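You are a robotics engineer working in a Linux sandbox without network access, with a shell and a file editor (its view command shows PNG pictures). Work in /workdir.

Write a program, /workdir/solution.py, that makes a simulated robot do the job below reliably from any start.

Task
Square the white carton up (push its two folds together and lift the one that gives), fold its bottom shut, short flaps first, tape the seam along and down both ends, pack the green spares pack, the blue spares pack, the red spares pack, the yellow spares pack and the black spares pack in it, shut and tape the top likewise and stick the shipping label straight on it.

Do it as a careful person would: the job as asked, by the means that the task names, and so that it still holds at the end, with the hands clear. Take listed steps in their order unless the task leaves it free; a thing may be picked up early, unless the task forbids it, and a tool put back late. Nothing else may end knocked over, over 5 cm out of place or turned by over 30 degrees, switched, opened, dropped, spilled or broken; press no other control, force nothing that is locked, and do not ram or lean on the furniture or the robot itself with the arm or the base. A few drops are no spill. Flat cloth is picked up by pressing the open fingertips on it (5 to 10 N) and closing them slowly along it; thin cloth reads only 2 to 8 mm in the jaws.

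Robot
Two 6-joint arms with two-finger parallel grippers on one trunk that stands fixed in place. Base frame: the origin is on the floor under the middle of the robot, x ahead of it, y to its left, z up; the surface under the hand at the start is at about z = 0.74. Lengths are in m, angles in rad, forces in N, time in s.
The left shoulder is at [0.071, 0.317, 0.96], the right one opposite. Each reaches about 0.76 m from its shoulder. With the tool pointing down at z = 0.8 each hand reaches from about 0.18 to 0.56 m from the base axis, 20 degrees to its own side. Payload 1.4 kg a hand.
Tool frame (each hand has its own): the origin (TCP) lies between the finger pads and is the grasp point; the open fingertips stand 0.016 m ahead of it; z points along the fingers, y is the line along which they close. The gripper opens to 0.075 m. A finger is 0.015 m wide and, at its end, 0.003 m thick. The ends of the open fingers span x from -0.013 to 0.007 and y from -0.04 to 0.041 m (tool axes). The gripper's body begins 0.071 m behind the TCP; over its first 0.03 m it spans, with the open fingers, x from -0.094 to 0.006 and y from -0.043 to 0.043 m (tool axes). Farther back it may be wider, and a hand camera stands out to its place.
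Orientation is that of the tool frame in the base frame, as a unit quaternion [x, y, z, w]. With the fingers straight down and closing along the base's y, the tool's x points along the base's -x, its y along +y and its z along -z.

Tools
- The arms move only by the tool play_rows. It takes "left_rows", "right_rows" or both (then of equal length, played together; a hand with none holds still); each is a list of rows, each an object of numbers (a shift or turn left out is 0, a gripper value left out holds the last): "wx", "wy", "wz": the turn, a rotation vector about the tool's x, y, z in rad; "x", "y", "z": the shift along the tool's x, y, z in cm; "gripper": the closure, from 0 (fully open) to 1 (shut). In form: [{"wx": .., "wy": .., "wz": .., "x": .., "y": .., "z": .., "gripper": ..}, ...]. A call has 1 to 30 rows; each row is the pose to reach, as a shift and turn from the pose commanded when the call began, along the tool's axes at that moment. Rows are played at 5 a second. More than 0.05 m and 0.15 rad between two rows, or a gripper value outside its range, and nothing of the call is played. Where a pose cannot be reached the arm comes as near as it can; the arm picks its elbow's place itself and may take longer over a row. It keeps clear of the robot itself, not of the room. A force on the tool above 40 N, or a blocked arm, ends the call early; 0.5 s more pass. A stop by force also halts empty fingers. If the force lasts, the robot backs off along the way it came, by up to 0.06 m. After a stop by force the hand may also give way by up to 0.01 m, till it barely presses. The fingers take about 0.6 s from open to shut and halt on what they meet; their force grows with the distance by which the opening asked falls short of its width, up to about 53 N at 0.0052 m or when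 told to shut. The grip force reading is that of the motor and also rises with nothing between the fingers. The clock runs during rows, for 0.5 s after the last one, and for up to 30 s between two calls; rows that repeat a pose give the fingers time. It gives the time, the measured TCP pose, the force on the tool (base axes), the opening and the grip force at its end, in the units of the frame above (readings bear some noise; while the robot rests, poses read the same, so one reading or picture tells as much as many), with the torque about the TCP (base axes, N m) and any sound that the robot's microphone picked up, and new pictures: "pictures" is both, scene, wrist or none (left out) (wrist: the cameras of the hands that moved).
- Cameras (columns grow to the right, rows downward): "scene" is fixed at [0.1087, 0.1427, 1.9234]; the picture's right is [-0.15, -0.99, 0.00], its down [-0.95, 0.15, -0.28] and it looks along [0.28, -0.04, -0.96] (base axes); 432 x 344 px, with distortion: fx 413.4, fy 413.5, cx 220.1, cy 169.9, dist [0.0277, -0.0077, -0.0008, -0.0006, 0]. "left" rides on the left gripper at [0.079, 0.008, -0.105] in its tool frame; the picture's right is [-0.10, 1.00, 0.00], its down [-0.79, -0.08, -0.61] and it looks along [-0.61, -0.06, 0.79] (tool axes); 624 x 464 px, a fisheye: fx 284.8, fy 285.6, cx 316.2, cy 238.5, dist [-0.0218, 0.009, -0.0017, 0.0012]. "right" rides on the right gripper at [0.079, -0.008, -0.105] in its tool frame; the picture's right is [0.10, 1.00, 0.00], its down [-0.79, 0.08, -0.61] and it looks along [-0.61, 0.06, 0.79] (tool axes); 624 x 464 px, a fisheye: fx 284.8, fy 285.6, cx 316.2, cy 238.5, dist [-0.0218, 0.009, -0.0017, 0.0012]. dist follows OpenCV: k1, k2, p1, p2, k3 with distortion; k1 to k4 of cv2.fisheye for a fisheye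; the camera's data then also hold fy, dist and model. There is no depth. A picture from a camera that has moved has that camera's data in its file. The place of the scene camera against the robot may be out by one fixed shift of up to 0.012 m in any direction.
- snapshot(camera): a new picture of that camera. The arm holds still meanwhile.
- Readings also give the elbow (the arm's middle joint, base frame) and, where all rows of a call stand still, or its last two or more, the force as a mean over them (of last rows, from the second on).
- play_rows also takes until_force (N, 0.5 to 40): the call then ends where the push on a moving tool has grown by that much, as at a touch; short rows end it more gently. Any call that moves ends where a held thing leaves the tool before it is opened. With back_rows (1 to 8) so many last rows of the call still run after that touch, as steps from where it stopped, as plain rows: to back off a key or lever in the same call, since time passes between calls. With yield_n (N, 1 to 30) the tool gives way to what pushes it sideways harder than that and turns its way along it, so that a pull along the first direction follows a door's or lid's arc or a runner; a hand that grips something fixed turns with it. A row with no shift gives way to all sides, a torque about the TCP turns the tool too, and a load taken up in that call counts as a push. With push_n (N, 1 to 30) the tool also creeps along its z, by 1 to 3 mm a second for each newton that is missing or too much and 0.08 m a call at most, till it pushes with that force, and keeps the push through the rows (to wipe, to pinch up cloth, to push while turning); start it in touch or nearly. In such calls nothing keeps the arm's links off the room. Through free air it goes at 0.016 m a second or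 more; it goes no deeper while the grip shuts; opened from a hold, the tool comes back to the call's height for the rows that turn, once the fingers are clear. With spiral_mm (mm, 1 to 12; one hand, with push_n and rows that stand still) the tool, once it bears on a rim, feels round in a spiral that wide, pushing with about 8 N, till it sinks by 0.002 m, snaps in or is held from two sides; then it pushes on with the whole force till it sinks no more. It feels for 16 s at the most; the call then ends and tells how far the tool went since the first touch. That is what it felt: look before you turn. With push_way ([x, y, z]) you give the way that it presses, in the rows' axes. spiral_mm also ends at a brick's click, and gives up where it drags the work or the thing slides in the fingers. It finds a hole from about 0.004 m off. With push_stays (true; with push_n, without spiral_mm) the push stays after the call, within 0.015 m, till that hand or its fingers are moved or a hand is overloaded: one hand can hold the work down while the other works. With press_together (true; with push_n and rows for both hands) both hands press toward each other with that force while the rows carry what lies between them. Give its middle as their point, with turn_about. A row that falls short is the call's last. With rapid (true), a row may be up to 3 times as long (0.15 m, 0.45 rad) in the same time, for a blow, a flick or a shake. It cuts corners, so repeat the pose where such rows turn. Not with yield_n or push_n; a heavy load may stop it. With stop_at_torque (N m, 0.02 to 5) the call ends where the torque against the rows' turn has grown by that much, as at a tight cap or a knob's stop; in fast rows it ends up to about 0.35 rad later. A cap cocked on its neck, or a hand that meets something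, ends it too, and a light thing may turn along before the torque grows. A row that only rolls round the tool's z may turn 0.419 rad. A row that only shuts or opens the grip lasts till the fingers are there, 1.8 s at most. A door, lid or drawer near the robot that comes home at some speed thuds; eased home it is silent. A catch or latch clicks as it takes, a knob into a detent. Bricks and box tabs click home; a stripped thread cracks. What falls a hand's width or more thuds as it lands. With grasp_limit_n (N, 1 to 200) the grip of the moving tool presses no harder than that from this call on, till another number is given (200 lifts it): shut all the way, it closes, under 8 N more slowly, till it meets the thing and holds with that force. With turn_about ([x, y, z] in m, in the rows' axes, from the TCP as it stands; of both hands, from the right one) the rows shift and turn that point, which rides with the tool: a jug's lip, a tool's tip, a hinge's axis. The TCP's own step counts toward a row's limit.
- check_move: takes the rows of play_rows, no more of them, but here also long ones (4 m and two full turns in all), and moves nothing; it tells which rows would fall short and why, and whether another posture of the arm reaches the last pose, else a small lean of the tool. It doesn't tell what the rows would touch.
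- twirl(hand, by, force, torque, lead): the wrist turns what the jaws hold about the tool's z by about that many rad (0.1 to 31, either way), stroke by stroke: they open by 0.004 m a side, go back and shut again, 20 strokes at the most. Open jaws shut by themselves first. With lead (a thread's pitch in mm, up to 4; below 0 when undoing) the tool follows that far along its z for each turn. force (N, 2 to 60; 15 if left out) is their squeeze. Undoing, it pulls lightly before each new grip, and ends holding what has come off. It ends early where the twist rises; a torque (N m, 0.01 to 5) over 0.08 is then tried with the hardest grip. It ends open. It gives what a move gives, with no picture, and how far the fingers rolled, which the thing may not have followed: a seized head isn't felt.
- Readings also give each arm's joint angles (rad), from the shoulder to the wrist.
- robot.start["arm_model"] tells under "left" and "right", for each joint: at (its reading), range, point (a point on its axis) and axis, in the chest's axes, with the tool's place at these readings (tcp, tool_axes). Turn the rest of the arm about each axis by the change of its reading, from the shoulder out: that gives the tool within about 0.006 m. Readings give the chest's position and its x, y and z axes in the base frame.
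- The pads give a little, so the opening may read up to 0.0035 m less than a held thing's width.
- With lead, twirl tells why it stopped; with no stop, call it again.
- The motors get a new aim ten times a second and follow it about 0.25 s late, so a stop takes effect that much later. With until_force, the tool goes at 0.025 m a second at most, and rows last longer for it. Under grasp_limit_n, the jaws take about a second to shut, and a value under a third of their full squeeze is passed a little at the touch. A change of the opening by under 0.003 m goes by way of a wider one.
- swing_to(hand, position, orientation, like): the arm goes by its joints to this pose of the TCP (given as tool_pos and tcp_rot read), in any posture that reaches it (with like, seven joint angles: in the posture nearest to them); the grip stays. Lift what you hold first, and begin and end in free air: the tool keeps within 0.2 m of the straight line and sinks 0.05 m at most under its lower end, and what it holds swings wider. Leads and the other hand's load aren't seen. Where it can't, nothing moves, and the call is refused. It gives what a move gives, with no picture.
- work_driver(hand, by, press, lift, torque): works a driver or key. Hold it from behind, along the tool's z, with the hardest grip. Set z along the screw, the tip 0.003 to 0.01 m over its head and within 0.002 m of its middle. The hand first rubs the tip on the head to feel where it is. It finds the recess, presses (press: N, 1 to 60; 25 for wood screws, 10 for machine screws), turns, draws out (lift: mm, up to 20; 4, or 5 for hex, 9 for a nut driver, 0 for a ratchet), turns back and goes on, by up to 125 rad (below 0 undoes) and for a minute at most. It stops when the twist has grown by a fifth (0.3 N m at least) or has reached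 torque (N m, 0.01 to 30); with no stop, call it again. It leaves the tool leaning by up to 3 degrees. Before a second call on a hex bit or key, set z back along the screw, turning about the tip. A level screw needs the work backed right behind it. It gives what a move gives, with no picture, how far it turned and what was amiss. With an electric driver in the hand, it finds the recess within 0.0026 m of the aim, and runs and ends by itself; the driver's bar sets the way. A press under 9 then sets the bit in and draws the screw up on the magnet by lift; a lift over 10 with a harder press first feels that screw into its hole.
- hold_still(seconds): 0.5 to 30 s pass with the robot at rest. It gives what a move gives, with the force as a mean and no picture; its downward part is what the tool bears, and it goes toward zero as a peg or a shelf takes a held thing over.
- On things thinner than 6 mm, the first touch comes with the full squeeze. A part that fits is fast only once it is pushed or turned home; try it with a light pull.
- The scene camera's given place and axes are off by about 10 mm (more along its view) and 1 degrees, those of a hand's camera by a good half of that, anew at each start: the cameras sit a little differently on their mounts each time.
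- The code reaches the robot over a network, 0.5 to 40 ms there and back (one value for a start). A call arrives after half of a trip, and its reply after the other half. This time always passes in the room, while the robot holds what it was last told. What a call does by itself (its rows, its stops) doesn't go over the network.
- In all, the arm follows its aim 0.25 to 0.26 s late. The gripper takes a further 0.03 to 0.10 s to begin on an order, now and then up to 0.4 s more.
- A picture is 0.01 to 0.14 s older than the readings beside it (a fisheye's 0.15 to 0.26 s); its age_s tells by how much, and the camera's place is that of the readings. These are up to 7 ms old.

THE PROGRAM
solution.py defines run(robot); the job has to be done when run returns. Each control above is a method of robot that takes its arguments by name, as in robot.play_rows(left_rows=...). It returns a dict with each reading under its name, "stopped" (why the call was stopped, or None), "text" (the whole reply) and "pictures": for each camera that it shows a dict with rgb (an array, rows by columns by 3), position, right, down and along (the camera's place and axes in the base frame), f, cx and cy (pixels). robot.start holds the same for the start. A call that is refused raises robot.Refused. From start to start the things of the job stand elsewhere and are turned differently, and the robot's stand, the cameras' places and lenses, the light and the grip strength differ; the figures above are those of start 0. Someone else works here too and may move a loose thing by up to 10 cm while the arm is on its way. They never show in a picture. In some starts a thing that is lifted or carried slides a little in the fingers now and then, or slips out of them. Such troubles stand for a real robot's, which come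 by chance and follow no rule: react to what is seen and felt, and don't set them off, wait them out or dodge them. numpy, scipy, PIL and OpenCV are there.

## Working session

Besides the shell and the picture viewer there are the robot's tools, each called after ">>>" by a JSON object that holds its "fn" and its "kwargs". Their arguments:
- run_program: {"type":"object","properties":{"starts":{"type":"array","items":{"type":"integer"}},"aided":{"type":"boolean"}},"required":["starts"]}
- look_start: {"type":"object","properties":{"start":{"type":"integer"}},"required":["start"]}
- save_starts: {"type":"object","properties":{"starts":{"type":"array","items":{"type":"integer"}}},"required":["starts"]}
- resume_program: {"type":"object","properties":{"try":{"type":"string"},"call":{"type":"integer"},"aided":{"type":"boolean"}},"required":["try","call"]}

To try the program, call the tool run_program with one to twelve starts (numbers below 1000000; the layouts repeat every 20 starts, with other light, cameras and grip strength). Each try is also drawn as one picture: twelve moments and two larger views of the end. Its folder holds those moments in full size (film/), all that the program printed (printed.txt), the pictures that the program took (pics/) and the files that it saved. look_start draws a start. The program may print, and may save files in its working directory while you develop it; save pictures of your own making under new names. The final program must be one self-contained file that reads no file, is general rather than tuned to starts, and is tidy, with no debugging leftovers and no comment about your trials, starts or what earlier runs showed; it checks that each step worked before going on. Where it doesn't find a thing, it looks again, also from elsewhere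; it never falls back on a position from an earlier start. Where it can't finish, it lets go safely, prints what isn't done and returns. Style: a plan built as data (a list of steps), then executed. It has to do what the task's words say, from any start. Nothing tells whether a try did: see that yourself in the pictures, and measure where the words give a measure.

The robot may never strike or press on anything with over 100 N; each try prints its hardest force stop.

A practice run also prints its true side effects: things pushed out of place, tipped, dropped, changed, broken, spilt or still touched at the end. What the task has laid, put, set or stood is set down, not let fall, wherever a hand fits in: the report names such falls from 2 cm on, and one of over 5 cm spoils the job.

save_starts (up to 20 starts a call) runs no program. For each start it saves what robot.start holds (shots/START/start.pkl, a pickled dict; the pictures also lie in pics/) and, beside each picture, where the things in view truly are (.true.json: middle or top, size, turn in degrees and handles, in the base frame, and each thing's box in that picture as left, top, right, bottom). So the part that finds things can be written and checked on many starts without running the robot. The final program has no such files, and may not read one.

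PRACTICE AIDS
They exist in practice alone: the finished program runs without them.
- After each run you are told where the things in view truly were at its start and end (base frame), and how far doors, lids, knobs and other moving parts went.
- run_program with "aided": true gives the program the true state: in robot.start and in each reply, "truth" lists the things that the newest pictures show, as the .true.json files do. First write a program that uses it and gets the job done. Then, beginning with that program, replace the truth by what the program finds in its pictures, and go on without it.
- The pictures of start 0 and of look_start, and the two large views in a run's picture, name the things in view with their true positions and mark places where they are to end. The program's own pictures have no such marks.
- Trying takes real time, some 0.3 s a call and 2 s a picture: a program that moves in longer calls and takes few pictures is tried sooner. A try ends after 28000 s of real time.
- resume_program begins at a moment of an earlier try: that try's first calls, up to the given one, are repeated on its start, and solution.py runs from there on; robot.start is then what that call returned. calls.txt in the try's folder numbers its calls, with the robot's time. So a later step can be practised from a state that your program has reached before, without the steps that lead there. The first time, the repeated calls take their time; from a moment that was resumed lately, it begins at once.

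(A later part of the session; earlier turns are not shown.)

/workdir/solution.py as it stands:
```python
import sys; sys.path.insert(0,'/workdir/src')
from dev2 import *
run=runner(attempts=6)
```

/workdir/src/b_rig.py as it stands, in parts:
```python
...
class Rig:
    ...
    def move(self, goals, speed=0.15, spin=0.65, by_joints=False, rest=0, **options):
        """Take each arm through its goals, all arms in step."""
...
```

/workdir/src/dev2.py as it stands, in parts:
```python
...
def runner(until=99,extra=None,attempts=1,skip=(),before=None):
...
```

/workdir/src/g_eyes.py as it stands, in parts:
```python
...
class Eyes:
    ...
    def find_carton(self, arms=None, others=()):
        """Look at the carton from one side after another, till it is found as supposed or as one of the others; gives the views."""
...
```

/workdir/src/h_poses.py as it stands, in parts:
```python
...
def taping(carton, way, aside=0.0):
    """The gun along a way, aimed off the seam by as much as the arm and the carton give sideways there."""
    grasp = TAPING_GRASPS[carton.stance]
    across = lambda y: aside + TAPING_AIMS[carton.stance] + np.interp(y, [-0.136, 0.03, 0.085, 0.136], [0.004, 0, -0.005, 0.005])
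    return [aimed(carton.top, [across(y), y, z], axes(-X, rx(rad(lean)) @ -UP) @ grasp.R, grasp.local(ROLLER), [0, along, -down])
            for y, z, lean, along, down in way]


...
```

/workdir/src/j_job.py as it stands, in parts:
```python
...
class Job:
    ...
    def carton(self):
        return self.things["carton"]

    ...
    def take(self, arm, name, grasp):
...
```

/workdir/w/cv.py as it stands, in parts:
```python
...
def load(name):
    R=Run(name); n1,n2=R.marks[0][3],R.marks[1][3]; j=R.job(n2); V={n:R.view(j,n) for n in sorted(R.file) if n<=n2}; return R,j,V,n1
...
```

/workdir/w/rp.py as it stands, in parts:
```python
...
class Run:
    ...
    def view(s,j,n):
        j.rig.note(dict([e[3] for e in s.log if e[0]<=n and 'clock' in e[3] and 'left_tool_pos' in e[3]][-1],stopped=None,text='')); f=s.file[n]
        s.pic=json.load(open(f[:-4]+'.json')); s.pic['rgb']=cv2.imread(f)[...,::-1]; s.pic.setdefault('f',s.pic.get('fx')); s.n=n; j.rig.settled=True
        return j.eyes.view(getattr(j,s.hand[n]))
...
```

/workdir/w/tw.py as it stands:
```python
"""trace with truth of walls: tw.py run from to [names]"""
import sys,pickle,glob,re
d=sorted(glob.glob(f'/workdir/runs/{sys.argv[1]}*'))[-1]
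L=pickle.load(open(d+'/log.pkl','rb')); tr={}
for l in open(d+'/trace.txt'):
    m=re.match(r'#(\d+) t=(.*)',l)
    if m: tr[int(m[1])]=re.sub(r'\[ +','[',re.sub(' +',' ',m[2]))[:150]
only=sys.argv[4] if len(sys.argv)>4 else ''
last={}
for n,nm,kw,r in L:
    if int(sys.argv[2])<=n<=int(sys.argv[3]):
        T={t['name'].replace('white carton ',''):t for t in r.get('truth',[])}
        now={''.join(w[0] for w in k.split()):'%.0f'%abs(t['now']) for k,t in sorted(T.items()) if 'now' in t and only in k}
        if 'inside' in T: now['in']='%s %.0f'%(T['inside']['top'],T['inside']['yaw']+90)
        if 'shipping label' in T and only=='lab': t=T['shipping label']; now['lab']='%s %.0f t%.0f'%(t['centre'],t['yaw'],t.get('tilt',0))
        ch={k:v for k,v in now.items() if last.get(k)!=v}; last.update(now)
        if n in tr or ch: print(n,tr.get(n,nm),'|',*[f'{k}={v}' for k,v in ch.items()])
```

View /workdir/w/a.png

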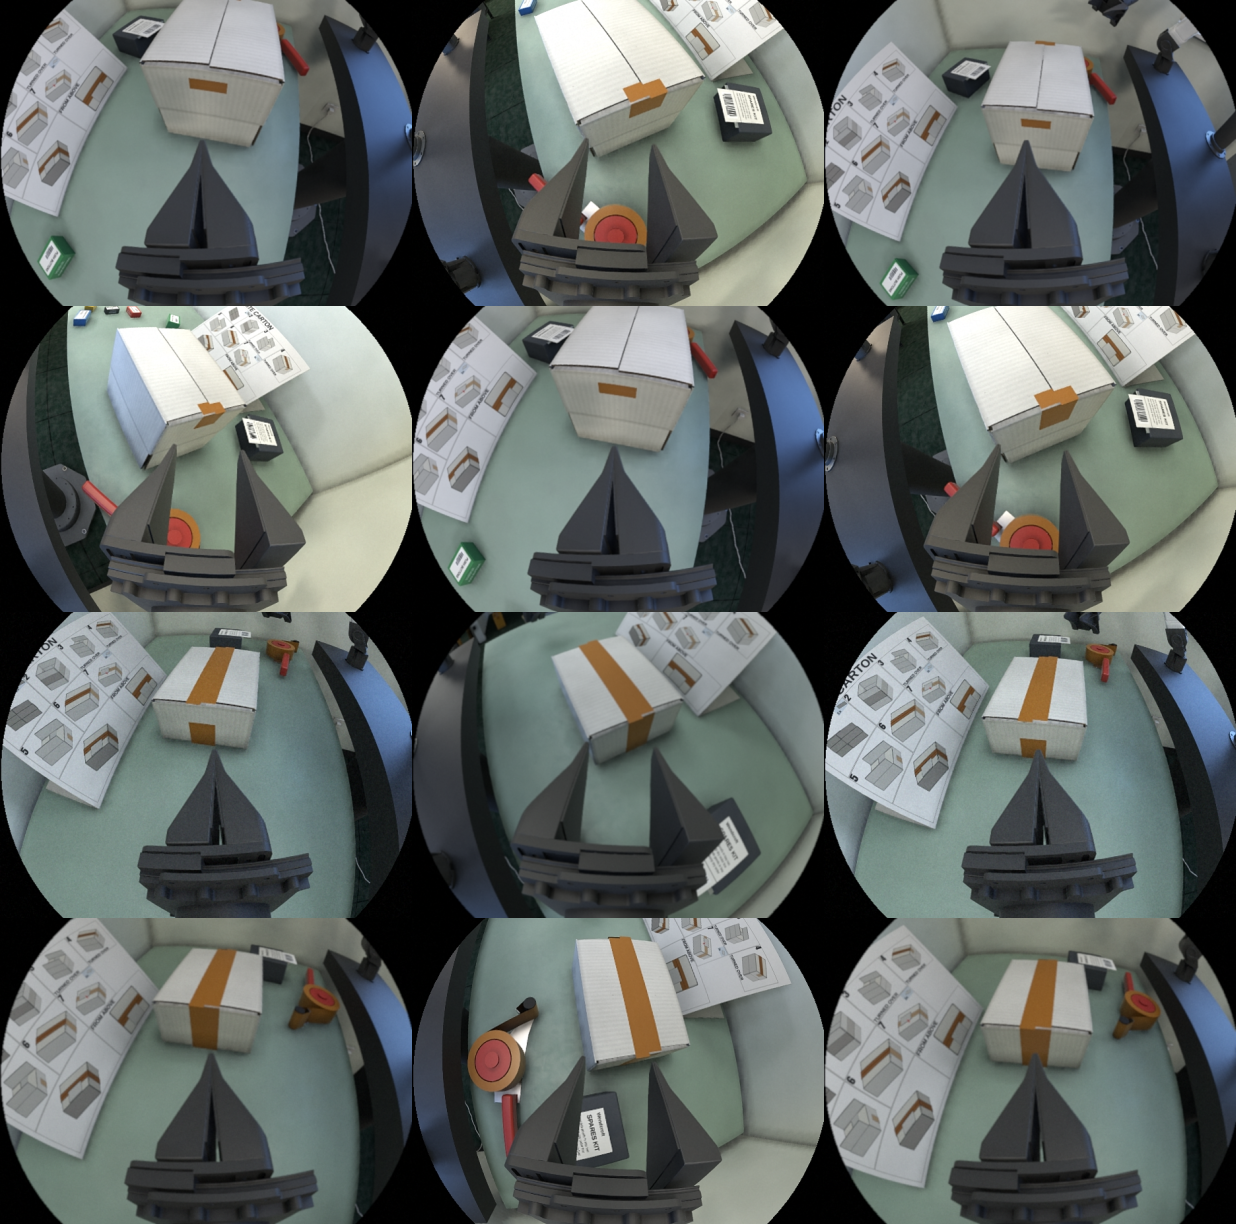

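```bash
cd /workdir/w; for d in ../runs/09[2-8]* ../runs/102*; do [ -f $d/trace.txt ] && echo -n "$(basename $d):$(grep -c 'tape_seam.*snap' $d/trace.txt)/$(grep 'roll.*snap' $d/trace.txt | cut -d' ' -f1 | tr '\n' ',') "; done; echo; grep -n "ROLL\b\|ROLLER\|def make_gun" ../src/*.py | cut -c1-220 | head; grep -n "def make_gun" -A12 ../src/e_world.py; grep -n "TAPING_GRASPS =\|TAPING_AIMS =\|def gun_grasp" -A3 ../src/h_poses.py; cat rol.py
```

```text
092_start48:2/#505, 092_start49:2/#475, 092_start50:0/ 092_start51:0/ 092_start52:1/ 092_start53:0/ 092_start54:2/#510, 092_start55:2/ 092_start56:2/#523, 092_start59:0/ 093_start55:0/ 094_start57:0/ 094_start58:3/#511, 094_start60:2/#490, 094_start61:0/ 094_start62:2/#465, 094_start63:2/#458, 094_start64:2/#554, 094_start65:1/ 094_start66:2/#473, 094_start67:0/ 096_start57:2/#471, 096_start61:0/ 096_start65:2/#463, 096_start67:2/#483, 096_start68:2/#512, 096_start69:2/#477, 096_start70:2/#564, 096_start71:2/#482, 096_start72:2/#617, 096_start73:2/#461, 096_start75:2/#455, 097_start65:0/ 098_start70:0/ 102_start80:2/#489, 102_start81:2/ 102_start82:2/#525, 102_start83:2/#454, 102_start90:2/#530, 102_start95:3/#214,#273,#565, 102_start96:2/#532, 102_start98:3/ 102_start99:2/#429, 
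../src/e_world.py:11:ROLL, ROLLER = np.array([0.13, 0.027, 0.029]), np.array([0.232, -0.03, 0.029])
../src/e_world.py:92:def make_gun():
../src/e_world.py:94:    handle = block((0.124, 0.023, 0.032), (0, 0, ROLL[2]))
../src/e_world.py:95:    roll = [block(size, ROLL) for size in ((0.106, 0.06, 0.056), (0.06, 0.106, 0.056))]
../src/e_world.py:96:    return Thing([handle, *roll, block((0.07, 0.036, 0.056), ROLLER + [-0.021, 0.004, 0])],
../src/e_world.py:97:                 [(handle, "red", "not red"), (drum(ROLL, 0.053, (-0.024, 0.024)), "tape", "table")],
../src/e_world.py:98:                 [("red", 0.045, patch(0.055, 0.008)), ("tape", 0.054, ring(0.039, 0.05, ROLL)), ("red", 0.055, ring(0, 0.033, ROLL))],
../src/h_poses.py:3:CARRY_GRASPS = [Frame([0.03, 0, ROLL[2]], ry(-rad(tilt)) @ DOWN) for tilt in (0, 15, 30)]
../src/h_poses.py:4:TAPING_GRASPS = {stance: Frame([0.045, 0, ROLL[2]], ry(rad(tilt)) @ rz(np.pi) @ DOWN) for stance, tilt in (("on flaps", 10), ("upright", 0))}
../src/h_poses.py:152:    return [aimed(carton.top, [across(y), y, z], axes(-X, rx(rad(lean)) @ -UP) @ grasp.R, grasp.local(ROLLER), [0, along, -down])
92:def make_gun():
93-    """The tape gun lying on its side, x along the handle from the handle's middle."""
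94-    handle = block((0.124, 0.023, 0.032), (0, 0, ROLL[2]))
95-    roll = [block(size, ROLL) for size in ((0.106, 0.06, 0.056), (0.06, 0.106, 0.056))]
96-    return Thing([handle, *roll, block((0.07, 0.036, 0.056), ROLLER + [-0.021, 0.004, 0])],
97-                 [(handle, "red", "not red"), (drum(ROLL, 0.053, (-0.024, 0.024)), "tape", "table")],
98-                 [("red", 0.045, patch(0.055, 0.008)), ("tape", 0.054, ring(0.039, 0.05, ROLL)), ("red", 0.055, ring(0, 0.033, ROLL))],
99-                 range(0, 360, 8), 0.023, 3.8)
100-
101-
102-def make_feeder():
103-    """The label feeder, x along the offered label from that label's middle and away from its free end."""
104-    label = block(LABEL, (0, 0, FEEDER_TOP))
4:TAPING_GRASPS = {stance: Frame([0.045, 0, ROLL[2]], ry(rad(tilt)) @ rz(np.pi) @ DOWN) for stance, tilt in (("on flaps", 10), ("upright", 0))}
5:TAPING_AIMS = {"on flaps": 0.003, "upright": -0.004}
6-FAR_TILTS = (0, 15, 30, 45)
7-SPRING, CREASE_TIME = 0.61, 10
8-TURN_FROM, TURN_TO, SLIDING = np.array([(113, 53), (203, 53), (165, 14)])
"""true roller place in the true carton's top axes during taping"""
from rp import *
for d in sorted(sum((glob.glob(f'/workdir/runs/{a}*') for a in sys.argv[1:]),[])):
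    log=pickle.load(open(d+'/log.pkl','rb')); T={}; o=''; last=0
    for n,nm,kw,r in log:
        if 'left_tool_pos' not in r: continue
        class R: start=r; Refused=None
        t=Spy(R).T; T.update(t); g=t.get('red tape gun')
        if g and g.get('tilt',0)>75 and 'right_rows' in kw and 'inside' in T and 'handles' in g:
            I=T['inside']; top=standing(*I['top'][:2],rad(wrap(I['yaw']+90,180)),0.926 if I['top'][2]>.85 else .843)
            h,c=top.local(g['handles'][0]),top.local(g['centre']); v=unit(c-h); a=np.arctan2(v[1],-v[2])+rad(10.4)
            p=h+.232*np.array([v[0],np.sin(a),-np.cos(a)])+.03*np.array([0,np.cos(a),np.sin(a)])
            o+=('\n  ' if n-last>12 else '')+f' {n}:({p[0]*1e3:.0f} {p[1]*1e3:.0f} {p[2]*1e3:.0f}|{np.degrees(a):.0f}){"r"*(r.get("heard") or "").count("rip")}{"S"*(r.get("heard") or "").count("snap")}'; last=n
    print(d[-11:],o)
```

```bash
cd /workdir/w; python rol.py 102 096_start7; python tw.py 102_start98 466 488 zzz | cut -c1-130
```

```text
096_start70 
   302:(1 -174 -63|10) 303:(-1 -141 -65|15) 304:(2 -80 16|16)rrr 305:(-1 24 15|32)rr 309:(2 85 19|-43)rrr 310:(2 88 19|-62) 313:(-7 133 -32|-54)rr 314:(-8 140 -62|-53)r 317:(4 234 -41|-16)S
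   553:(-11 -167 -67|10) 554:(-11 -143 -71|13)r 555:(-7 -72 15|16)rrrrS 556:(-6 31 13|33)rr 559:(-4 94 18|-43)rrr 560:(-7 92 18|-62) 563:(-8 133 -31|-55)rr 564:(-8 141 -63|-53)rrS 567:(-0 242 -43|-15)S
096_start71 
   256:(3 -170 -59|10) 257:(4 -142 -62|14) 258:(2 -79 16|15)rrrr 259:(5 26 15|32)rr 263:(4 89 18|-43)rrr 264:(5 91 20|-61) 267:(4 134 -25|-54)rr 268:(5 138 -54|-54)r 271:(13 238 -35|-16)S
   470:(-2 -166 -65|10) 471:(-4 -166 -65|10) 472:(-0 -142 -66|13)r 473:(-1 -75 14|15)rrrrrS 474:(-1 31 13|32)rr 477:(-2 93 18|-43)rrr 478:(-1 97 19|-61) 481:(-3 134 -24|-55)rr 482:(-0 141 -54|-54)rrS 485:(2 243 -37|-15)S
096_start72 
   296:(8 -178 -61|9) 297:(5 -143 -63|14) 298:(5 -86 16|15)rrr 299:(3 19 15|31)rrr 302:(6 80 19|-44)rrr 303:(5 86 18|-62) 306:(1 107 18|-61)r
   346:(15 -174 -60|9) 347:(13 -144 -62|13) 348:(13 -82 17|15)rrrr 349:(11 23 16|32)rr 353:(-1 83 19|-45)rrr 354:(-1 88 19|-63) 357:(-4 134 -27|-55)rr 358:(-5 141 -57|-54)r 361:(-1 236 -37|-17)S
   606:(-1 -174 -60|9) 607:(-3 -142 -63|13)r 608:(-2 -79 16|15)rrrrrS 609:(2 23 13|32)rr 612:(1 86 18|-44)rrr 613:(1 88 19|-63) 616:(4 134 -26|-55)rr 617:(3 137 -56|-55)rrS 620:(5 235 -37|-16)S
096_start73 
   240:(-1 -172 -63|10) 241:(-3 -142 -65|14) 242:(1 -81 16|15)rrr 243:(1 25 14|32)rr 246:(9 87 18|-43)rrr 247:(8 87 19|-62) 250:(1 133 -30|-55)rr 251:(-0 137 -58|-54)r 254:(2 236 -39|-16)S
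   450:(-3 -169 -63|9) 451:(-4 -145 -68|12)r 452:(1 -72 15|16)rrrrS 453:(-3 32 15|33)rr 456:(-1 94 18|-43)rrr 457:(-1 93 18|-62) 460:(-2 133 -29|-55)rr 461:(-2 139 -63|-54)rrS 464:(2 239 -39|-16)S
096_start75 
   209:(3 -177 -56|10) 210:(0 -143 -58|15) 211:(0 -87 17|15)rrr 212:(-2 17 15|32)rrr 216:(2 78 20|-43)rrr 217:(-0 83 20|-61) 220:(-5 133 -26|-53)rr 221:(-7 137 -56|-52)r 224:(4 233 -32|-15)S
   443:(-4 -166 -70|10) 444:(-0 -166 -63|10) 445:(1 -142 -66|13)r 446:(1 -74 15|17)rrrrrS 447:(-5 27 14|32)rr 450:(-5 90 18|-42)rrr 451:(-5 94 18|-61) 454:(-7 134 -25|-54)rr 455:(-4 139 -56|-53)rrS 458:(-5 241 -35|-15)S
466 hold_still | in=[0.47, -0.092, 0.748] -3
468 921 take:70 R e[-5 0 -1] F[0 1 1] w47.2 m0.44  |
469 922 take:72 R e[-2 0 -1] F[-2 2 2] w21.8 m0.44  |
470 923 take:76 R e[1 -1 1] F[0 1 -6] w21.8 m0.49  |
471 930 tape_seam:308 R e[-3 -1 -2] F[0 0 0] w21.8 m0.19  |
472 932 roll:273 R e[-3 -2 -2] F[-2 -9 -1] w21.8 m0.14 L e[-8 0 -9] F[-1 6 27] w74.9 m0.27 rip  |
474 941 roll:273 R e[3 -3 0] F[0 -2 5] w21.8 m0.34 L e[-7 3 -10] F[-1 2 27] w74.9 m0.27 rip, rip  |
475 944 tape_seam:314 L e[-1 0 -2] F[4 -2 1] w74.9 m0.55  |
476 948 stand_by:267 L e[-1 -1 -1] F[3 -1 2] w0.0 m0.59  |
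478 956 tape_seam:316 R e[11 9 4] F[-2 -4 5] w21.8 m0.34  |
479 961 tape_seam:317 L e[-1 1 0] F[-1 1 1] w0.0 m0.53  |
480 962 tape_seam:318 L e[-4 4 -3] F[-2 3 23] w0.0 m0.60  |
482 971 roll:273 R e[-2 -1 1] F[-4 -9 -3] w21.8 m0.20 L e[-5 5 -4] F[-2 2 24] w0.0 m0.60  |
483 972 tape_seam:320 L e[1 -1 -1] F[2 -4 -1] w0.0 m0.53  |
484 976 stand_by:267 L e[2 -1 1] F[3 0 1] w0.0 m0.59  |
485 979 tape_seam:322 R e[1 2 5] F[-3 -7 -3] w21.8 m0.37 snap  |
487 987 put:88 R e[-3 -2 -1] F[0 0 -2] w21.8 m0.49  |
488 989 put:89 R e[-3 0 0] F[0 -1 -2] w21.8 m0.44  |Traceback (most recent call last):
  File "/workdir/w/rol.py", line 4, in <module>
    log=pickle.load(open(d+'/log.pkl','rb')); T={}; o=''; last=0
                    ~~~~^^^^^^^^^^^^^^^^^^^
FileNotFoundError: [Errno 2] No such file or directory: '/workdir/runs/096_start79/log.pkl'
```

```bash
cd /workdir/w; python rol.py 102_start9[58] 102_start8[01]; python - <<'E'
import pickle
L=pickle.load(open('/workdir/runs/102_start80/log.pkl','rb'))
for n,nm,kw,r in L:
    if r.get('heard') and (230<n<264 or 470<n<500): print(n,r['clock'],len(kw.get('right_rows',[])),[l[:400] for l in r['text'].split('\n') if 'heard' in l or 'rip' in l[:60] and 'grip' not in l])
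print([k for k in r]); print({t['name'] for n,nm,kw,r in L for t in r.get('truth',[])})
E
```

```text
102_start80 
   239:(10 -177 -59|9) 240:(5 -143 -62|14) 241:(9 -87 16|14)rrr 242:(9 19 15|32)rrr 246:(13 83 19|-44)rrr 247:(12 85 20|-66) 250:(6 132 -42|-54)rrr 251:(4 137 -59|-54) 254:(16 231 -39|-16)S
   478:(-6 -171 -62|9) 479:(-6 -142 -65|13)r 480:(-0 -78 14|15)rrrrrS 481:(-1 27 15|32)rr 484:(2 89 18|-44)rrr 485:(2 89 18|-66) 488:(3 134 -44|-54)rrr 489:(1 139 -58|-54)rS 492:(8 238 -40|-16)S
102_start81 
   249:(2 -174 -63|10) 250:(2 -143 -63|14) 251:(5 -81 17|15)rrr 252:(6 25 14|32)rr 256:(13 89 19|-45)rrr 257:(11 90 19|-67) 260:(5 133 -49|-54)rr 261:(6 139 -66|-53) 264:(15 237 -45|-16)S
   489:(-13 -168 -60|10) 490:(-9 -144 -64|12)r 491:(-8 -74 14|15)rrrrrS 492:(-10 30 14|32)rr 495:(-6 96 17|-44)rrr 496:(-6 92 17|-67) 499:(-11 133 -50|-55)rrrrS 500:(-8 140 -63|-54)r 503:(-4 243 -44|-15)S
102_start95 
   210:(8 -175 -68|9) 211:(10 -176 -66|9) 212:(9 -142 -67|14) 213:(15 -81 15|15)rr 214:(15 27 15|32)S 218:(22 85 19|-44) 219:(22 88 19|-66) 222:(14 133 -44|-53)r 223:(16 135 -56|-53) 226:(29 235 -36|-16)S
   270:(2 -175 -63|9) 271:(9 -143 -67|14) 272:(14 -80 15|15)rr 273:(17 26 13|32)S 277:(22 81 19|-44) 278:(22 82 19|-66) 281:(17 135 -45|-52) 282:(17 136 -56|-53) 285:(22 235 -39|-15)
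   329:(3 -170 -61|10) 330:(-5 -141 -64|14) 331:(-5 -78 17|16)rrr 332:(-3 28 15|33)rr 336:(-1 87 19|-43)rrr 337:(-0 90 20|-66) 340:(-5 133 -40|-54)rrr 341:(-6 139 -54|-54) 344:(19 235 -33|-16)S
   553:(1 -168 -73|10) 554:(8 -168 -66|10) 555:(6 -142 -68|14)r 556:(11 -75 16|16)rrrrS 557:(9 31 14|33)rr 560:(6 92 18|-43)rrr 561:(3 92 18|-65) 564:(5 133 -40|-54)rrr 565:(4 139 -53|-54)rS 568:(5 239 -37|-15)S
102_start98 
   222:(-6 -174 -62|10) 223:(-7 -142 -65|15) 224:(-6 -77 17|16)rrr 225:(-7 30 16|33)rr 229:(-2 87 20|-44)rrr 230:(-2 88 19|-67) 234:(-10 134 -51|-53)rr 235:(-12 138 -65|-53) 238:(0 238 -44|-15)S
   471:(-5 -165 -63|11) 472:(-7 -144 -66|12)r 473:(-8 -71 15|16)rrrrS 474:(-8 33 14|33)rr 477:(-10 97 18|-43)rrr 478:(-10 94 18|-67) 481:(-17 133 -47|-55)r 482:(-16 142 -64|-53) 485:(-10 245 -43|-15)S
   529:(-0 -162 -70|10) 530:(-0 -162 -69|10) 531:(10 -143 -72|12)r 532:(13 -66 15|17)rrrS 533:(10 38 13|33)rrr 536:(7 94 17|-44)rrrr 537:(4 89 17|-67) 540:(-1 134 -52|-54)rrrS 541:(-0 139 -67|-53)r 544:(-6 246 -48|-15)S
241 469.2 30 ['heard: rip, rip, rip']
242 472.3 13 ['heard: rip, rip, rip']
246 487.0 30 ['heard: rip, rip, rip']
250 502.6 30 ['heard: rip, rip, rip']
254 513.3 12 ['heard: snap']
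479 946.8 7 ['heard: rip']
480 953.3 30 ['heard: rip, snap, rip, rip, rip, rip']
481 956.5 13 ['heard: rip, rip']
484 969.7 30 ['heard: rip, rip, rip']
488 985.1 30 ['heard: rip, rip, rip']
489 987.1 7 ['heard: snap, rip']
492 995.2 12 ['heard: snap']
['stopped', 'text', 'clock', 'left_tool_pos', 'left_tcp_rot', 'left_contact_force', 'left_torque', 'left_gripper_width', 'left_finger_force', 'left_joint angles', 'left_elbow', 'right_tool_pos', 'right_tcp_rot', 'right_contact_force', 'right_torque', 'right_gripper_width', 'right_finger_force', 'right_joint angles', 'right_elbow', "right joints allow a turn about the tool's z of", 'chest position', 'chest axes', 'truth']
{'white carton left top flap', 'white carton inside', 'white carton left bottom flap', 'white carton front bottom flap', 'white carton', 'white carton right bottom flap', 'white carton front top flap', 'white carton back wall', 'white carton back top flap', 'white carton right wall', 'white carton back bottom flap', 'spares pack', 'white carton right top flap', 'carton leaflet', 'label feeder', 'red tape gun', 'shipping label', 'white carton left wall'}
```

```bash
cd /workdir/w; cat rp.py; cat rol2.py; sed -n 125,139p ../src/h_poses.py
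```

```text
"""offline replay of a run's views"""
import sys; sys.path[:0]=['/workdir/src','/workdir/w']
from dev2 import *
import json
class Run:
    def __init__(s,name):
        s.d=d=sorted(glob.glob(f'/workdir/runs/{name}*'))[-1]; s.log=pickle.load(open(d+'/log.pkl','rb')); s.marks=pickle.load(open(d+'/job.pkl','rb'))
        snaps=[e for e in s.log if e[1]=='snapshot']; fs=sorted(glob.glob(d+'/pics/*.png'),key=lambda f:int(os.path.basename(f).split('_')[0]))[-len(snaps):]
        s.file={e[0]:f for e,f in zip(snaps,fs)}; s.hand={e[0]:e[2]['camera'] for e in snaps}
    def job(s,n):
        m=[m for m in s.marks if m[3]<=n] or s.marks[:1]; j=upgrade(pickle.loads(m[-1][2])); j.rig.robot=s; [a.__dict__.setdefault('astray',False) for a in j.arms]; return j
    def truth(s,n):
        class R: start={'truth':[t for e in s.log if e[0]<=n for t in e[3].get('truth',[])]}; Refused=None
        return {**s.marks[0][4],**Spy(R).T}
    def snapshot(s,camera): return {'pictures':{camera:s.pic}}
    def view(s,j,n):
        j.rig.note(dict([e[3] for e in s.log if e[0]<=n and 'clock' in e[3] and 'left_tool_pos' in e[3]][-1],stopped=None,text='')); f=s.file[n]
        s.pic=json.load(open(f[:-4]+'.json')); s.pic['rgb']=cv2.imread(f)[...,::-1]; s.pic.setdefault('f',s.pic.get('fx')); s.n=n; j.rig.settled=True
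        return j.eyes.view(getattr(j,s.hand[n]))
def wire(im,v,corners,col):
    for a,b in corners[v.silhouette(corners)]: cv2.polylines(im,[np.int32(v.pixels(np.linspace(a,b,12))*8)],0,col,1,cv2.LINE_AA,3)
def bgr(v): return np.ascontiguousarray(v.rgb[...,::-1])
def out(ims,cols=2,sc=.8):
    ims=[cv2.resize(i if i.ndim==3 else cv2.cvtColor(i,8),None,fx=sc,fy=sc,interpolation=cv2.INTER_AREA) for i in ims]
    while len(ims)%cols: ims.append(ims[0]*0)
    cv2.imwrite('/workdir/w/a.png',np.vstack([np.hstack(ims[i:i+cols]) for i in range(0,len(ims),cols)]))
def true_pack(T,c): p=make_pack(c); p.frame=standing(*T[c]['centre'][:2],rad(T[c]['yaw'])); return p
def showfit(j,V):
    ims=[]; C=j.carton
    filled=[corners_of(box,0.012) for name,thing in j.things.items() if name!='table' for box in thing.boxes()]
    tt=j.things["table"].frame(block([*2*(HALF_TABLE-.06),0]))
    for v in V:
        im=bgr(v); o=C.outlines[0]
        ins=v.within(C.frame(C.solids[0]))&v.clear; tn=v.maps['table'].astype(int)-v.maps['wall']
        if C.raised(): ins&=~v.cover(np.vstack(C.raised()))
        bes=v.cover(tt)&v.cover(C.frame(resting((0.5,0.7,0.3))))&~v.cover(*filled)&v.clear
        im[(ins&(tn>100))>0]=(0,255,0); im[(bes&(tn<-150))>0]=(255,0,255)
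        wire(im,v,C.frame(o[0]),(0,0,255)); e,r=v.edges(C.frame,o,6)
        for u in v.pixels(v.p+r@v.R.T): cv2.circle(im,np.int32(u+.5).tolist(),1,(255,255,0),-1)
        ims.append(im)
    return ims
from rp import *
for d in sorted(sum((glob.glob(f'/workdir/runs/{a}*') for a in sys.argv[1:]),[])):
    RR=Run(os.path.basename(d)); j=RR.job(9999); T={}; o=''; last=0; tr=open(d+'/trace.txt').read()
    est=[(int(m[0]),float(m[1]),float(m[2]),float(m[3])) for m in re.findall(r'#(\d+) misfit \S+ \D+ \d+ \[ *(\S+) +(\S+) *\] (\S+)',tr)]
    for n,nm,kw,r in RR.log:
        if 'left_tool_pos' not in r: continue
        class R: start=r; Refused=None
        t=Spy(R).T; T.update(t); g=t.get('red tape gun')
        if g and g.get('tilt',0)>75 and 'right_rows' in kw and 'inside' in T and 'handles' in g:
            I=T['inside']; st='on flaps' if I['top'][2]>.85 else 'upright'; top=standing(*I['top'][:2],rad(wrap(I['yaw']+90,180)),0.926 if I['top'][2]>.85 else .843)
            h,c=top.local(g['handles'][0]),top.local(g['centre']); v=unit(c-h); j.right.read(r); H=Frame(*j.right.pose()); G=TAPING_GRASPS[st]
            hm,rm=top.local(H(G.local([0,0,.029]))),top.local(H(G.local(ROLLER)))
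            if n-last>12: e=[e for e in est if e[0]<n][-1]; o+=f'\n  est {top.local([e[1],e[2],0])[0]*1e3:.0f} {e[3]-np.degrees(top.yaw):.1f}:'; k=0
            if k in (1,3,5,6,7): o+=f'  [read {rm[0]*1e3:.0f} h{(h-hm)[0]*1e3:+.0f} r{(h[0]+.232*v[0]-rm[0])*1e3:+.0f} F{r["right_contact_force"][1]:.0f}]'
            last=n; k+=1
    print(d[-11:],o)
    return aimed(top, on_flap(flap, angle, 0.064, off)[0] + Y * (0.11 + out), R, (0, 0, 0), **more)


def creasing(arm, top, flap, angle, off=0.0, force=0.0, grip=None):
    """The shut right fingertips on a long flap."""
    return aimed(top, on_flap(flap, angle, 0.064, SKIN + off)[0] - Y * 0.07, inward(arm, 165, 18, 1), push=-UP * force, grip=grip)


def straddling(arm, top, up=0.0, force=0.0, out=0.0, grip=None):
    """The open left fingers on both long flaps, either side of the seam."""
    return aimed(top, [0, 0.085 + out, SKIN + up], inward(arm, np.interp(up, [0.02, 0.07], [180, 168]), 22, -1), push=-UP * force, grip=grip)


def dabbing(arm, spot, style, up=0.0, force=0.0, grip=None):
    """Shut fingertips on a level face."""
```

```bash
cd /workdir/w; python rol2.py 102 | sed 's/ F-\?[0-9]*//g; s/read //g'
```

```text
102_start80 
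  est -1 0.0:  [-2 h-7 r+6]  [3 h-7 r+7]  [5 h-3 r+7]  [-0 h-6 r+6]  [-1 h-1 r+5]
  est 1 -0.6:  [-4 h-3 r-2]  [-1 h-3 r-0]  [-1 h+1 r+3]  [2 h-3 r+1]  [2 h+2 r-0]
102_start81 
  est -4 -0.9:  [-2 h-10 r+4]  [1 h-10 r+5]  [7 h-10 r+4]  [3 h-12 r+3]  [3 h-7 r+3]
  est -1 -0.5:  [-5 h-7 r-4]  [-3 h-7 r-6]  [-0 h-4 r-6]  [-2 h-8 r-9]  [-1 h-3 r-7]
102_start82 
  est 0 -1.6:  [-0 h-9 r-6]  [5 h-10 r-6]  [12 h-7 r-8]  [7 h-11 r-8]  [5 h-5 r-9]
  est 2 -1.2:  [-3 h-8 r-6]  [1 h-10 r-9]  [2 h-8 r-9]  [2 h-7 r-7]  [3 h-10 r-8]
102_start83 
  est -5 0.0:  [-0 h-3 r+2]  [-1 h-3 r-3]  [5 h-3 r-2]  [4 h-6 r-6]  [2 h-1 r-5]
  est 2 -0.5:  [-0 h-4 r-2]  [1 h-4 r-4]  [1 h-4 r-2]  [1 h-3 r-4]  [2 h-7 r-6]
102_start90 
  est -2 -0.9:  [0 h-3 r-6]  [3 h-3 r-5]  [11 h+1 r-8]  [7 h-3 r-8]  [6 h+2 r-9]
  est 0 -0.5:  [-3 h-4 r-6]  [1 h-4 r-5]  [1 h-1 r-5]  [-0 h-5 r-9]  [-1 h+0 r-8]
102_start95 
  est 5 -1.5:  [7 h-14 r+4]  [13 h-18 r+2]  [18 h-13 r+4]  [18 h-11 r+4]  [11 h-14 r+3]
  est 4 -2.3:  [10 h-15 r-1]  [16 h-17 r+1]  [23 h-12 r-1]  [18 h-15 r-0]  [16 h-10 r+1]
  est 5 -0.9:  [-1 h-12 r-4]  [1 h-13 r-4]  [4 h-7 r-4]  [0 h-11 r-5]  [0 h-6 r-6]
  est 2 0.8:  [3 h-12 r+5]  [7 h-15 r+4]  [2 h-12 r+4]  [-1 h-7 r+4]  [2 h-11 r+3]
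102_start96 
  est 1 -1.0:  [3 h-2 r+0]  [4 h-3 r+1]  [7 h+3 r+4]  [4 h-1 r+2]  [5 h+5 r-0]
  est -0 -0.4:  [-6 h-5 r+11]  [-2 h-6 r+11]  [-3 h-0 r+13]  [-1 h+1 r+13]  [-0 h-3 r+11]
102_start98 
  est -3 -0.7:  [-1 h-7 r-6]  [2 h-9 r-9]  [9 h-9 r-11]  [5 h-13 r-15]  [4 h-7 r-16]
  est -1 0.4:  [-3 h-6 r-4]  [-2 h-7 r-6]  [-0 h-8 r-9]  [-4 h-13 r-12]  [-3 h-7 r-13]
  est -2 0.7:  [-2 h-8 r+1]  [12 h-10 r+1]  [9 h-12 r-3]  [5 h-9 r-0]  [3 h-15 r-4]
102_start99 
  est -4 -0.9:  [-2 h-11 r+10]  [-2 h-11 r+6]  [5 h-10 r+4]  [4 h-13 r+5]  [2 h-9 r+6]
  est -3 -1.3:  [-9 h-5 r-5]  [-4 h-5 r-5]  [-2 h-3 r-7]  [-2 h-7 r-7]  [-2 h-2 r-11]
```

```bash
cd /workdir; cat > w/exp_aim.py <<'E'
import sys; sys.path.insert(0,'/workdir/src')
from dev2 import *
def before(S,job):
    left,right=job.arms
    job.eyes.find_carton([right]); carton=job.carton
    job.take(right,"gun",TAPING_GRASPS[carton.stance])
    job.go({right:taping(carton,[(-0.17,0.03,10,0,0)])[0]},speed=0.16,rest=2)
    job.eyes.view(left); job.eyes.view(right)
    job.move({right:taping(carton,[(-0.11,0.03,15,0,0)])},speed=0.05,rest=2)
    job.eyes.view(left); job.eyes.view(right)
run=runner(until=0,before=before)
E
cp w/exp_aim.py solution.py
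```

```text
(no output)
```

>>> {"fn": "resume_program", "kwargs": {"try": "102_start95", "call": 199, "aided": true}}

```text
start 95: the program ran to its end; ended at 422 s after 18 calls; force stops 0; side effects: ship carton back bottom is still touched; ship carton front bottom is still touched; ship gun is still touched; picture: runs/103_start95/film.png
truly, at the start (base frame, m): spares pack middle [0.693, 0.422, 0.76], turned 67.0 degrees; white carton inside top [0.367, 0.297, 0.828], turned -91.0 degrees; spares pack middle [0.31, 0.481, 0.756], turned -108.0 degrees; spares pack middle [0.536, 0.522, 0.753], turned 97.0 degrees; spares pack middle [0.351, 0.591, 0.755], turned -114.0 degrees; spares pack middle [0.44, 0.543, 0.752], turned 7.0 degrees; shipping label middle [0.694, -0.191, 0.815], turned -110.0 degrees; white carton back bottom flap middle [0.314, 0.128, 0.752], turned to 0.0 degrees (shut 90.0, open 0.0); white carton back wall middle [0.408, 0.126, 0.752], turned to 178.0 degrees (shut 90.0, open 0.0); white carton left bottom flap middle [0.322, 0.333, 0.749], turned to 0.0 degrees (shut 90.0, open 0.0); white carton front bottom flap middle [0.318, 0.298, 0.742], turned to 0.0 degrees (shut 90.0, open 0.0); white carton left wall middle [0.412, 0.331, 0.749], turned to 2.0 degrees (shut 90.0, open 0.0); white carton back top flap middle [0.502, 0.125, 0.752], turned to 0.0 degrees (shut 90.0, open 0.0); white carton left top flap middle [0.502, 0.33, 0.749], turned to 0.0 degrees (shut 90.0, open 0.0); white carton front top flap middle [0.505, 0.294, 0.742], turned to 0.0 degrees (shut 90.0, open 0.0); red tape gun middle [0.464, -0.156, 0.769], turned 2.0 degrees
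truly, at the end (base frame, m): white carton middle [0.366, -0.045, 0.876], turned -86.0 degrees; spares pack middle [0.693, 0.422, 0.76], turned 67.0 degrees; white carton inside top [0.453, -0.039, 0.921], turned -86.0 degrees; spares pack middle [0.31, 0.481, 0.756], turned -108.0 degrees; spares pack middle [0.536, 0.522, 0.753], turned 97.0 degrees; spares pack middle [0.351, 0.591, 0.755], turned -114.0 degrees; spares pack middle [0.44, 0.543, 0.752], turned 7.0 degrees; shipping label middle [0.694, -0.191, 0.815], turned -110.0 degrees; white carton left bottom flap middle [0.447, 0.037, 0.923], turned to 90.1 degrees (shut 90.0, open 0.0); white carton left wall middle [0.445, 0.08, 0.876], turned to 88.6 degrees (shut 90.0, open 0.0); red tape gun middle [0.462, -0.233, 1.071], turned 74.0 degrees; white carton front bottom flap middle [0.409, -0.042, 0.927], turned to 90.3 degrees (shut 90.0, open 0.0); white carton back bottom flap middle [0.496, -0.04, 0.927], turned to 90.3 degrees (shut 90.0, open 0.0); white carton back wall middle [0.54, -0.038, 0.876], turned to 91.4 degrees (shut 90.0, open 0.0); white carton left top flap middle [0.445, 0.08, 0.786], turned to 0.0 degrees (shut 90.0, open 0.0); white carton right bottom flap middle [0.459, -0.12, 0.923], turned to 90.0 degrees (shut 90.0, open 0.0)
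truly, parts that move: white carton back bottom flap turns from 90 (shut) to 0 (open) degrees: 0 at the start, 0 to 90.3 on the way, 90.3 at the end; white carton back wall turns from 90 (shut) to 0 (open) degrees: 178 at the start, 46.3 to 178 on the way, 91.4 at the end; white carton left bottom flap turns from 90 (shut) to 0 (open) degrees: 0 at the start, -0.2 to 134.8 on the way, 90.1 at the end; white carton front bottom flap turns from 90 (shut) to 0 (open) degrees: 0 at the start, 0 to 90.3 on the way, 90.3 at the end; white carton left wall turns from 90 (shut) to 0 (open) degrees: 2 at the start, 2 to 133.7 on the way, 88.6 at the end; white carton back top flap turns from 90 (shut) to 0 (open) degrees: 0 at the start, 0 to 12.5 on the way, 4.5 at the end; white carton left top flap turns from 90 (shut) to 0 (open) degrees: 0 at the start, 0 to 0 on the way, 0 at the end; white carton front top flap turns from 90 (shut) to 0 (open) degrees: 0 at the start, -4.3 to 1.7 on the way, -4.2 at the end
t 422.1 real 46
```

```bash
cd /workdir/w; python -c "
import cv2,glob,os,numpy as np
fs=sorted(glob.glob('../runs/103*/pics/*.png'),key=lambda f:int(os.path.basename(f).split('_')[0]))[-4:]
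I=[cv2.imread(f) for f in fs]; cv2.imwrite('a.png',np.vstack([np.hstack(I[:2]),np.hstack(I[2:])]))"; cat ../src/d_see.py
```

```text
from c_cam import *
from e_world import *

CELL = 0.003
GREENNESS, WARMTH = np.float32([-0.6, 1, -0.4]), np.float32([1, 0, -1])
CARD_TINT = np.float32([0.37, 0.25, 0.33])
HUES = {"red": (0, 24), "tape": (32, 16), "yellow": (49, 16), "green": (135, 40), "blue": (212, 30)}


def near(value, width):
    return np.clip(2 - 2 * np.abs(value) / width, 0, 1)


def ramp(value, zero, one):
    return np.clip((value - zero) / (one - zero), 0, 1)


def log_colours(rgb, blur):
    return np.log(cv2.GaussianBlur(rgb.astype(np.float32), (0, 0), blur) + 2)


def table_colour(camera):
    """The colour that the bare table has in this camera: the commonest pale green at table height."""
    seen = camera.sample(grid(np.arange(0.2, 0.7, 0.005), np.arange(-0.45, 0.6, 0.005), TABLE), log_colours(camera.rgb, 1.5)).reshape(-1, 3)
    seen = seen[(seen[:, 1] > np.log(60)) & (np.abs(seen @ WARMTH + 0.07) < 0.25)]
    counts, bins = np.histogram(seen @ GREENNESS, np.arange(0.08, 0.22, 0.005))
    like = np.abs(seen @ GREENNESS - bins[np.argmax(np.convolve(counts, np.ones(5), "same"))]) < 0.02
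    return np.median(seen[like], 0)


class View(Camera):
    """A hand's picture with maps (0 to 255) of what looks like bare table, white card and so on, and of what is not hidden."""

    def __init__(self, arm, picture, table):
        super().__init__(picture, *arm.camera(arm.q))
        self.arm, self.q = arm, arm.q
        self.log = log_colours(self.rgb, 0.7) - table
        tint = cv2.GaussianBlur(self.log, (0, 0), 0.8)
        green, warm, light = tint @ GREENNESS, tint @ WARMTH, tint[..., 1]
        hue, depth, value = cv2.split(cv2.cvtColor(np.exp(self.log - CARD_TINT), cv2.COLOR_RGB2HSV))
        maps = {look: near(wrap(hue - middle, 360), width) * ramp(depth, 0.27, 0.42) * ramp(value, 0.1, 0.18) for look, (middle, width) in HUES.items()}
        maps["table"] = ramp(green, -0.06, -0.02) * ramp(green, 0.105, 0.06) * near(warm, 0.2) * near(light + 0.2, 0.9)
        maps["wall"] = ramp(green, 0.005, -0.025) * ramp(green, -0.2, -0.16) * near(warm, 0.5) * ramp(light, -0.85, -0.6)
        maps["card"] = near(green + 0.115, 0.085) * near(warm - 0.03, 0.25) * ramp(light, -0.5, -0.3)
        maps["black"] = ramp(value, 0.5, 0.35) * ramp(depth, 0.5, 0.35) * (1 - maps["table"])
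        maps["pale"] = ramp(value, 0.5, 0.7) * ramp(depth, 0.4, 0.25) * (1 - maps["table"])
        self.maps = {look: np.uint8(255 * share) for look, share in maps.items()}
        self.green, self.clear = green, cv2.erode(np.uint8(self.rgb.max(2) > 7), np.ones((3, 3)))

    def map(self, look):
        return 255 - self.maps[look[4:]] if look.startswith("not ") else self.maps[look]

    def cover(self, *bodies):
        """A mask of the pixels that convex bodies, given by their corners, cover."""
        mask = np.zeros_like(self.clear)
        for corners in bodies:
            points = np.linspace(corners[:, None], corners, 9 if len(corners) < 50 else 4).reshape(-1, 3)
            sight = (points - self.p) @ self.R
            points = points[sight[:, 2] > 0.1 * np.linalg.norm(sight, axis=1)]
            if len(points) > 2:
                cv2.fillConvexPoly(mask, cv2.convexHull(self.pixels(points).astype(np.int32)), 1)
        return mask

    def hide(self, *bodies):
        self.clear &= ~self.cover(*bodies)

    def hide_balls(self, balls):
        for ball, distance in zip(balls, np.linalg.norm(balls[:, :3] - self.p, axis=1)):
            if (ball[:3] - self.p) @ self.R[:, 2] > 0.1 * distance:
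                cv2.circle(self.clear, self.pixels(ball[:3]).astype(int).tolist(), int(self.f[0] * (ball[3] + 0.012) / distance), 0, -1)

    def shows(self, look, points):
        """How much each point of a grid looks like this (0 to 1), or nan where it is hidden."""
        return np.where(self.sample(points, self.clear), self.sample(points, self.map(look)) / 255, np.nan)

    def silhouette(self, corners):
        """The pairs of corners that bound a convex body in this picture."""
        d = corners - self.p
        d /= np.linalg.norm(d, axis=1)[:, None]
        d = d @ axes(d.sum(0), self.R[:, 0] + self.R[:, 1] * 0.01)
        hull = cv2.convexHull((1000 * d[:, :2] / np.maximum(d[:, 2:], 0.02)).astype(np.float32), returnPoints=False)[:, 0]
        return np.c_[hull, np.roll(hull, -1)]

    def within(self, corners):
        """A mask of the pixels inside a convex body's silhouette, which the lens bends."""
        ends = corners[self.silhouette(corners)]
        rim = self.pixels(np.linspace(ends[:, 0], ends[:, 1], 12, axis=1).reshape(-1, 3))
        return cv2.fillPoly(np.zeros_like(self.clear), [rim.astype(np.int32)], 1) & self.cover(corners)

    def edges(self, frame, outline, reach):
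        """Where the picture shows an outline: the edges' ends (in the frame's axes) and the rays to them (camera axes)."""
        corners, inside, outside = outline
        ends = corners[self.silhouette(frame(corners))]
        counts = np.round(np.linalg.norm(ends[:, 1] - ends[:, 0], axis=1) / 0.008).astype(int)
        share = np.concatenate([(np.arange(n) + 1) / (n + 1) for n in counts])[:, None]
        ends = np.repeat(ends, counts, axis=0)
        a, b = frame(ends[:, 0]), frame(ends[:, 1])
        uv = self.pixels(a + share * (b - a))
        along = self.pixels(a + (share + 1e-3) * (b - a)) - uv
        normal = along[:, ::-1] * [1, -1] / np.linalg.norm(along, axis=1)[:, None]
        steps = np.arange(-reach, reach + 1.0)

        def across(image, offset):
            at = (uv[:, None] + normal[:, None] * (steps + offset)[:, None]).astype(np.float32)
            return cv2.remap(image, at[..., 0], at[..., 1], cv2.INTER_LINEAR).astype(float)

        inner, outer = (np.array([sum(across(self.map(look), side * k) for k in (2.5, 3.5, 5)) / 765 for look in (inside, outside)]) for side in (-1, 1))
        contrast = (inner[0] - outer[0] + outer[1] - inner[1]) / 2
        slope = np.linalg.norm(across(self.log, 0.7) - across(self.log, -0.7), axis=2)
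        worth = (np.minimum(inner[0], outer[1]) > 0.45) * (contrast - 0.25) * np.sqrt(slope) * (1 - 0.3 * (steps / reach) ** 2) * across(self.clear, 0)
        if outside == "table":
            worth *= ramp(np.abs(sum(across(self.green, k) - across(self.green, -k) for k in (2.5, 4, 5.5))) / 3, 0.025, 0.06)
        row, best = np.arange(len(uv)), np.argmax(worth[:, 1:-1], 1) + 1
        low, top, high = (slope[row, best + k] for k in (-1, 0, 1))
        found = (worth[row, best] > 0) & (top > 0.03)
        shift = steps[best] + np.clip(0.5 * (high - low) / np.maximum(2 * top - low - high, 1e-6), -1, 1)
        return ends[found], self.rays(uv + normal * shift[:, None])[found]


def search(views, pattern, low, high, yaws):
    """How well (0 to 1) the views show a pattern at the best place in an area, and that place."""
    pad = int(max(np.linalg.norm(points, axis=1).max() for *_, points in pattern) / CELL) + 2
    xs, ys = (a + CELL * np.arange(-pad, (b - a) / CELL + pad) for a, b in zip(low, high))
    layers = {}
    for height in {height for _, height, _ in pattern}:
        cells, looks = grid(xs, ys, TABLE + height), {look for look, level, _ in pattern if level == height}
        sums, weight = dict.fromkeys(looks, 0.003), 0.01
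        for view in views:
            sight, uv = cells - view.p, view.pixels(cells).astype(np.float32)
            worth = cv2.remap(view.clear, uv, None, cv2.INTER_NEAREST) * np.minimum(0.285 * sight[..., 2] / np.sum(sight ** 2, -1), 1) ** 2
            sums = {look: sums[look] + worth / 255 * cv2.remap(view.map(look), uv, None, cv2.INTER_LINEAR) for look in looks}
            weight = weight + worth
        layers.update({(look, height): np.float32(sums[look] / weight) for look in looks})
    best = -1, None
    for yaw in yaws:
        match = 1
        for look, height, points in pattern:
            kernel = np.zeros((2 * pad + 1,) * 2, np.float32)
            np.add.at(kernel, tuple(np.round(points @ rz(yaw).T / CELL + pad).astype(int).T[:2]), 1 / len(points))
            match = match * np.maximum(cv2.matchTemplate(layers[look, height], kernel, cv2.TM_CCORR), 0) ** (1 / len(pattern))
        i, j = np.unravel_index(np.argmax(match), match.shape)
        if match[i, j] > best[0]:
            best = match[i, j], standing(xs[i + pad], ys[j + pad], yaw)
    return best


def fit(views, things, reaches, extra=np.zeros(0), place_cameras=lambda extra: []):
    """Shift and turn things on the table, and with them any unknowns of the cameras, till their outlines match the views.

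    place_cameras applies those unknowns and gives how unlikely they are. The result is, for each thing, how many points
    of its outline match.
    """
    start = np.array([[*thing.frame.p[:2], thing.frame.yaw] for thing in things])
    levels = np.array([thing.frame.p[2] for thing in things])
    values = np.r_[start.ravel(), extra]
    for reach in reaches:
        found = [(i, k, *view.edges(thing.frame, outline, reach)) for i, view in enumerate(views) for k, thing in enumerate(things) for outline in thing.outlines]
        of_view, of_thing = (np.concatenate([np.full(len(item[3]), item[n]) for item in found]) for n in (0, 1))
        ends, rays = (np.concatenate([item[n] for item in found]) for n in (2, 3))

        def misses(values):
            x, y, yaw = values[:start.size].reshape(-1, 3)[of_thing].T[..., None]
            c, s = np.cos(yaw), np.sin(yaw)
            sight = np.stack([x + c * ends[..., 0] - s * ends[..., 1], y + s * ends[..., 0] + c * ends[..., 1], levels[of_thing, None] + ends[..., 2]], -1)
            sight -= np.array([view.p for view in views])[of_view, None]
            normal = np.cross(sight[:, 0], sight[:, 1])
            return 290 * np.einsum("ni,nij,nj->n", normal, np.array([view.R for view in views])[of_view], rays) / np.linalg.norm(normal, axis=1)

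        def residuals(values, weights):
            doubts = place_cameras(values[start.size:])
            return np.r_[weights * misses(values), doubts, ((values[:start.size].reshape(-1, 3) - start) / [0.03, 0.03, 0.3]).ravel()]

        for _ in range(4):
            weights = 0.5 / np.hypot(reach / 6, misses(values))
            r = residuals(values, weights)
            J = np.array([residuals(values + step, weights) - r for step in 1e-6 * np.eye(len(values))]).T / 1e-6
            values = values - np.linalg.solve(J.T @ J, J.T @ r)
            place_cameras(values[start.size:])
        for thing, place, level in zip(things, values[:start.size].reshape(-1, 3), levels):
            thing.frame = standing(*place, level)
    return np.bincount(of_thing, np.abs(misses(values)) < 2, len(things))
```

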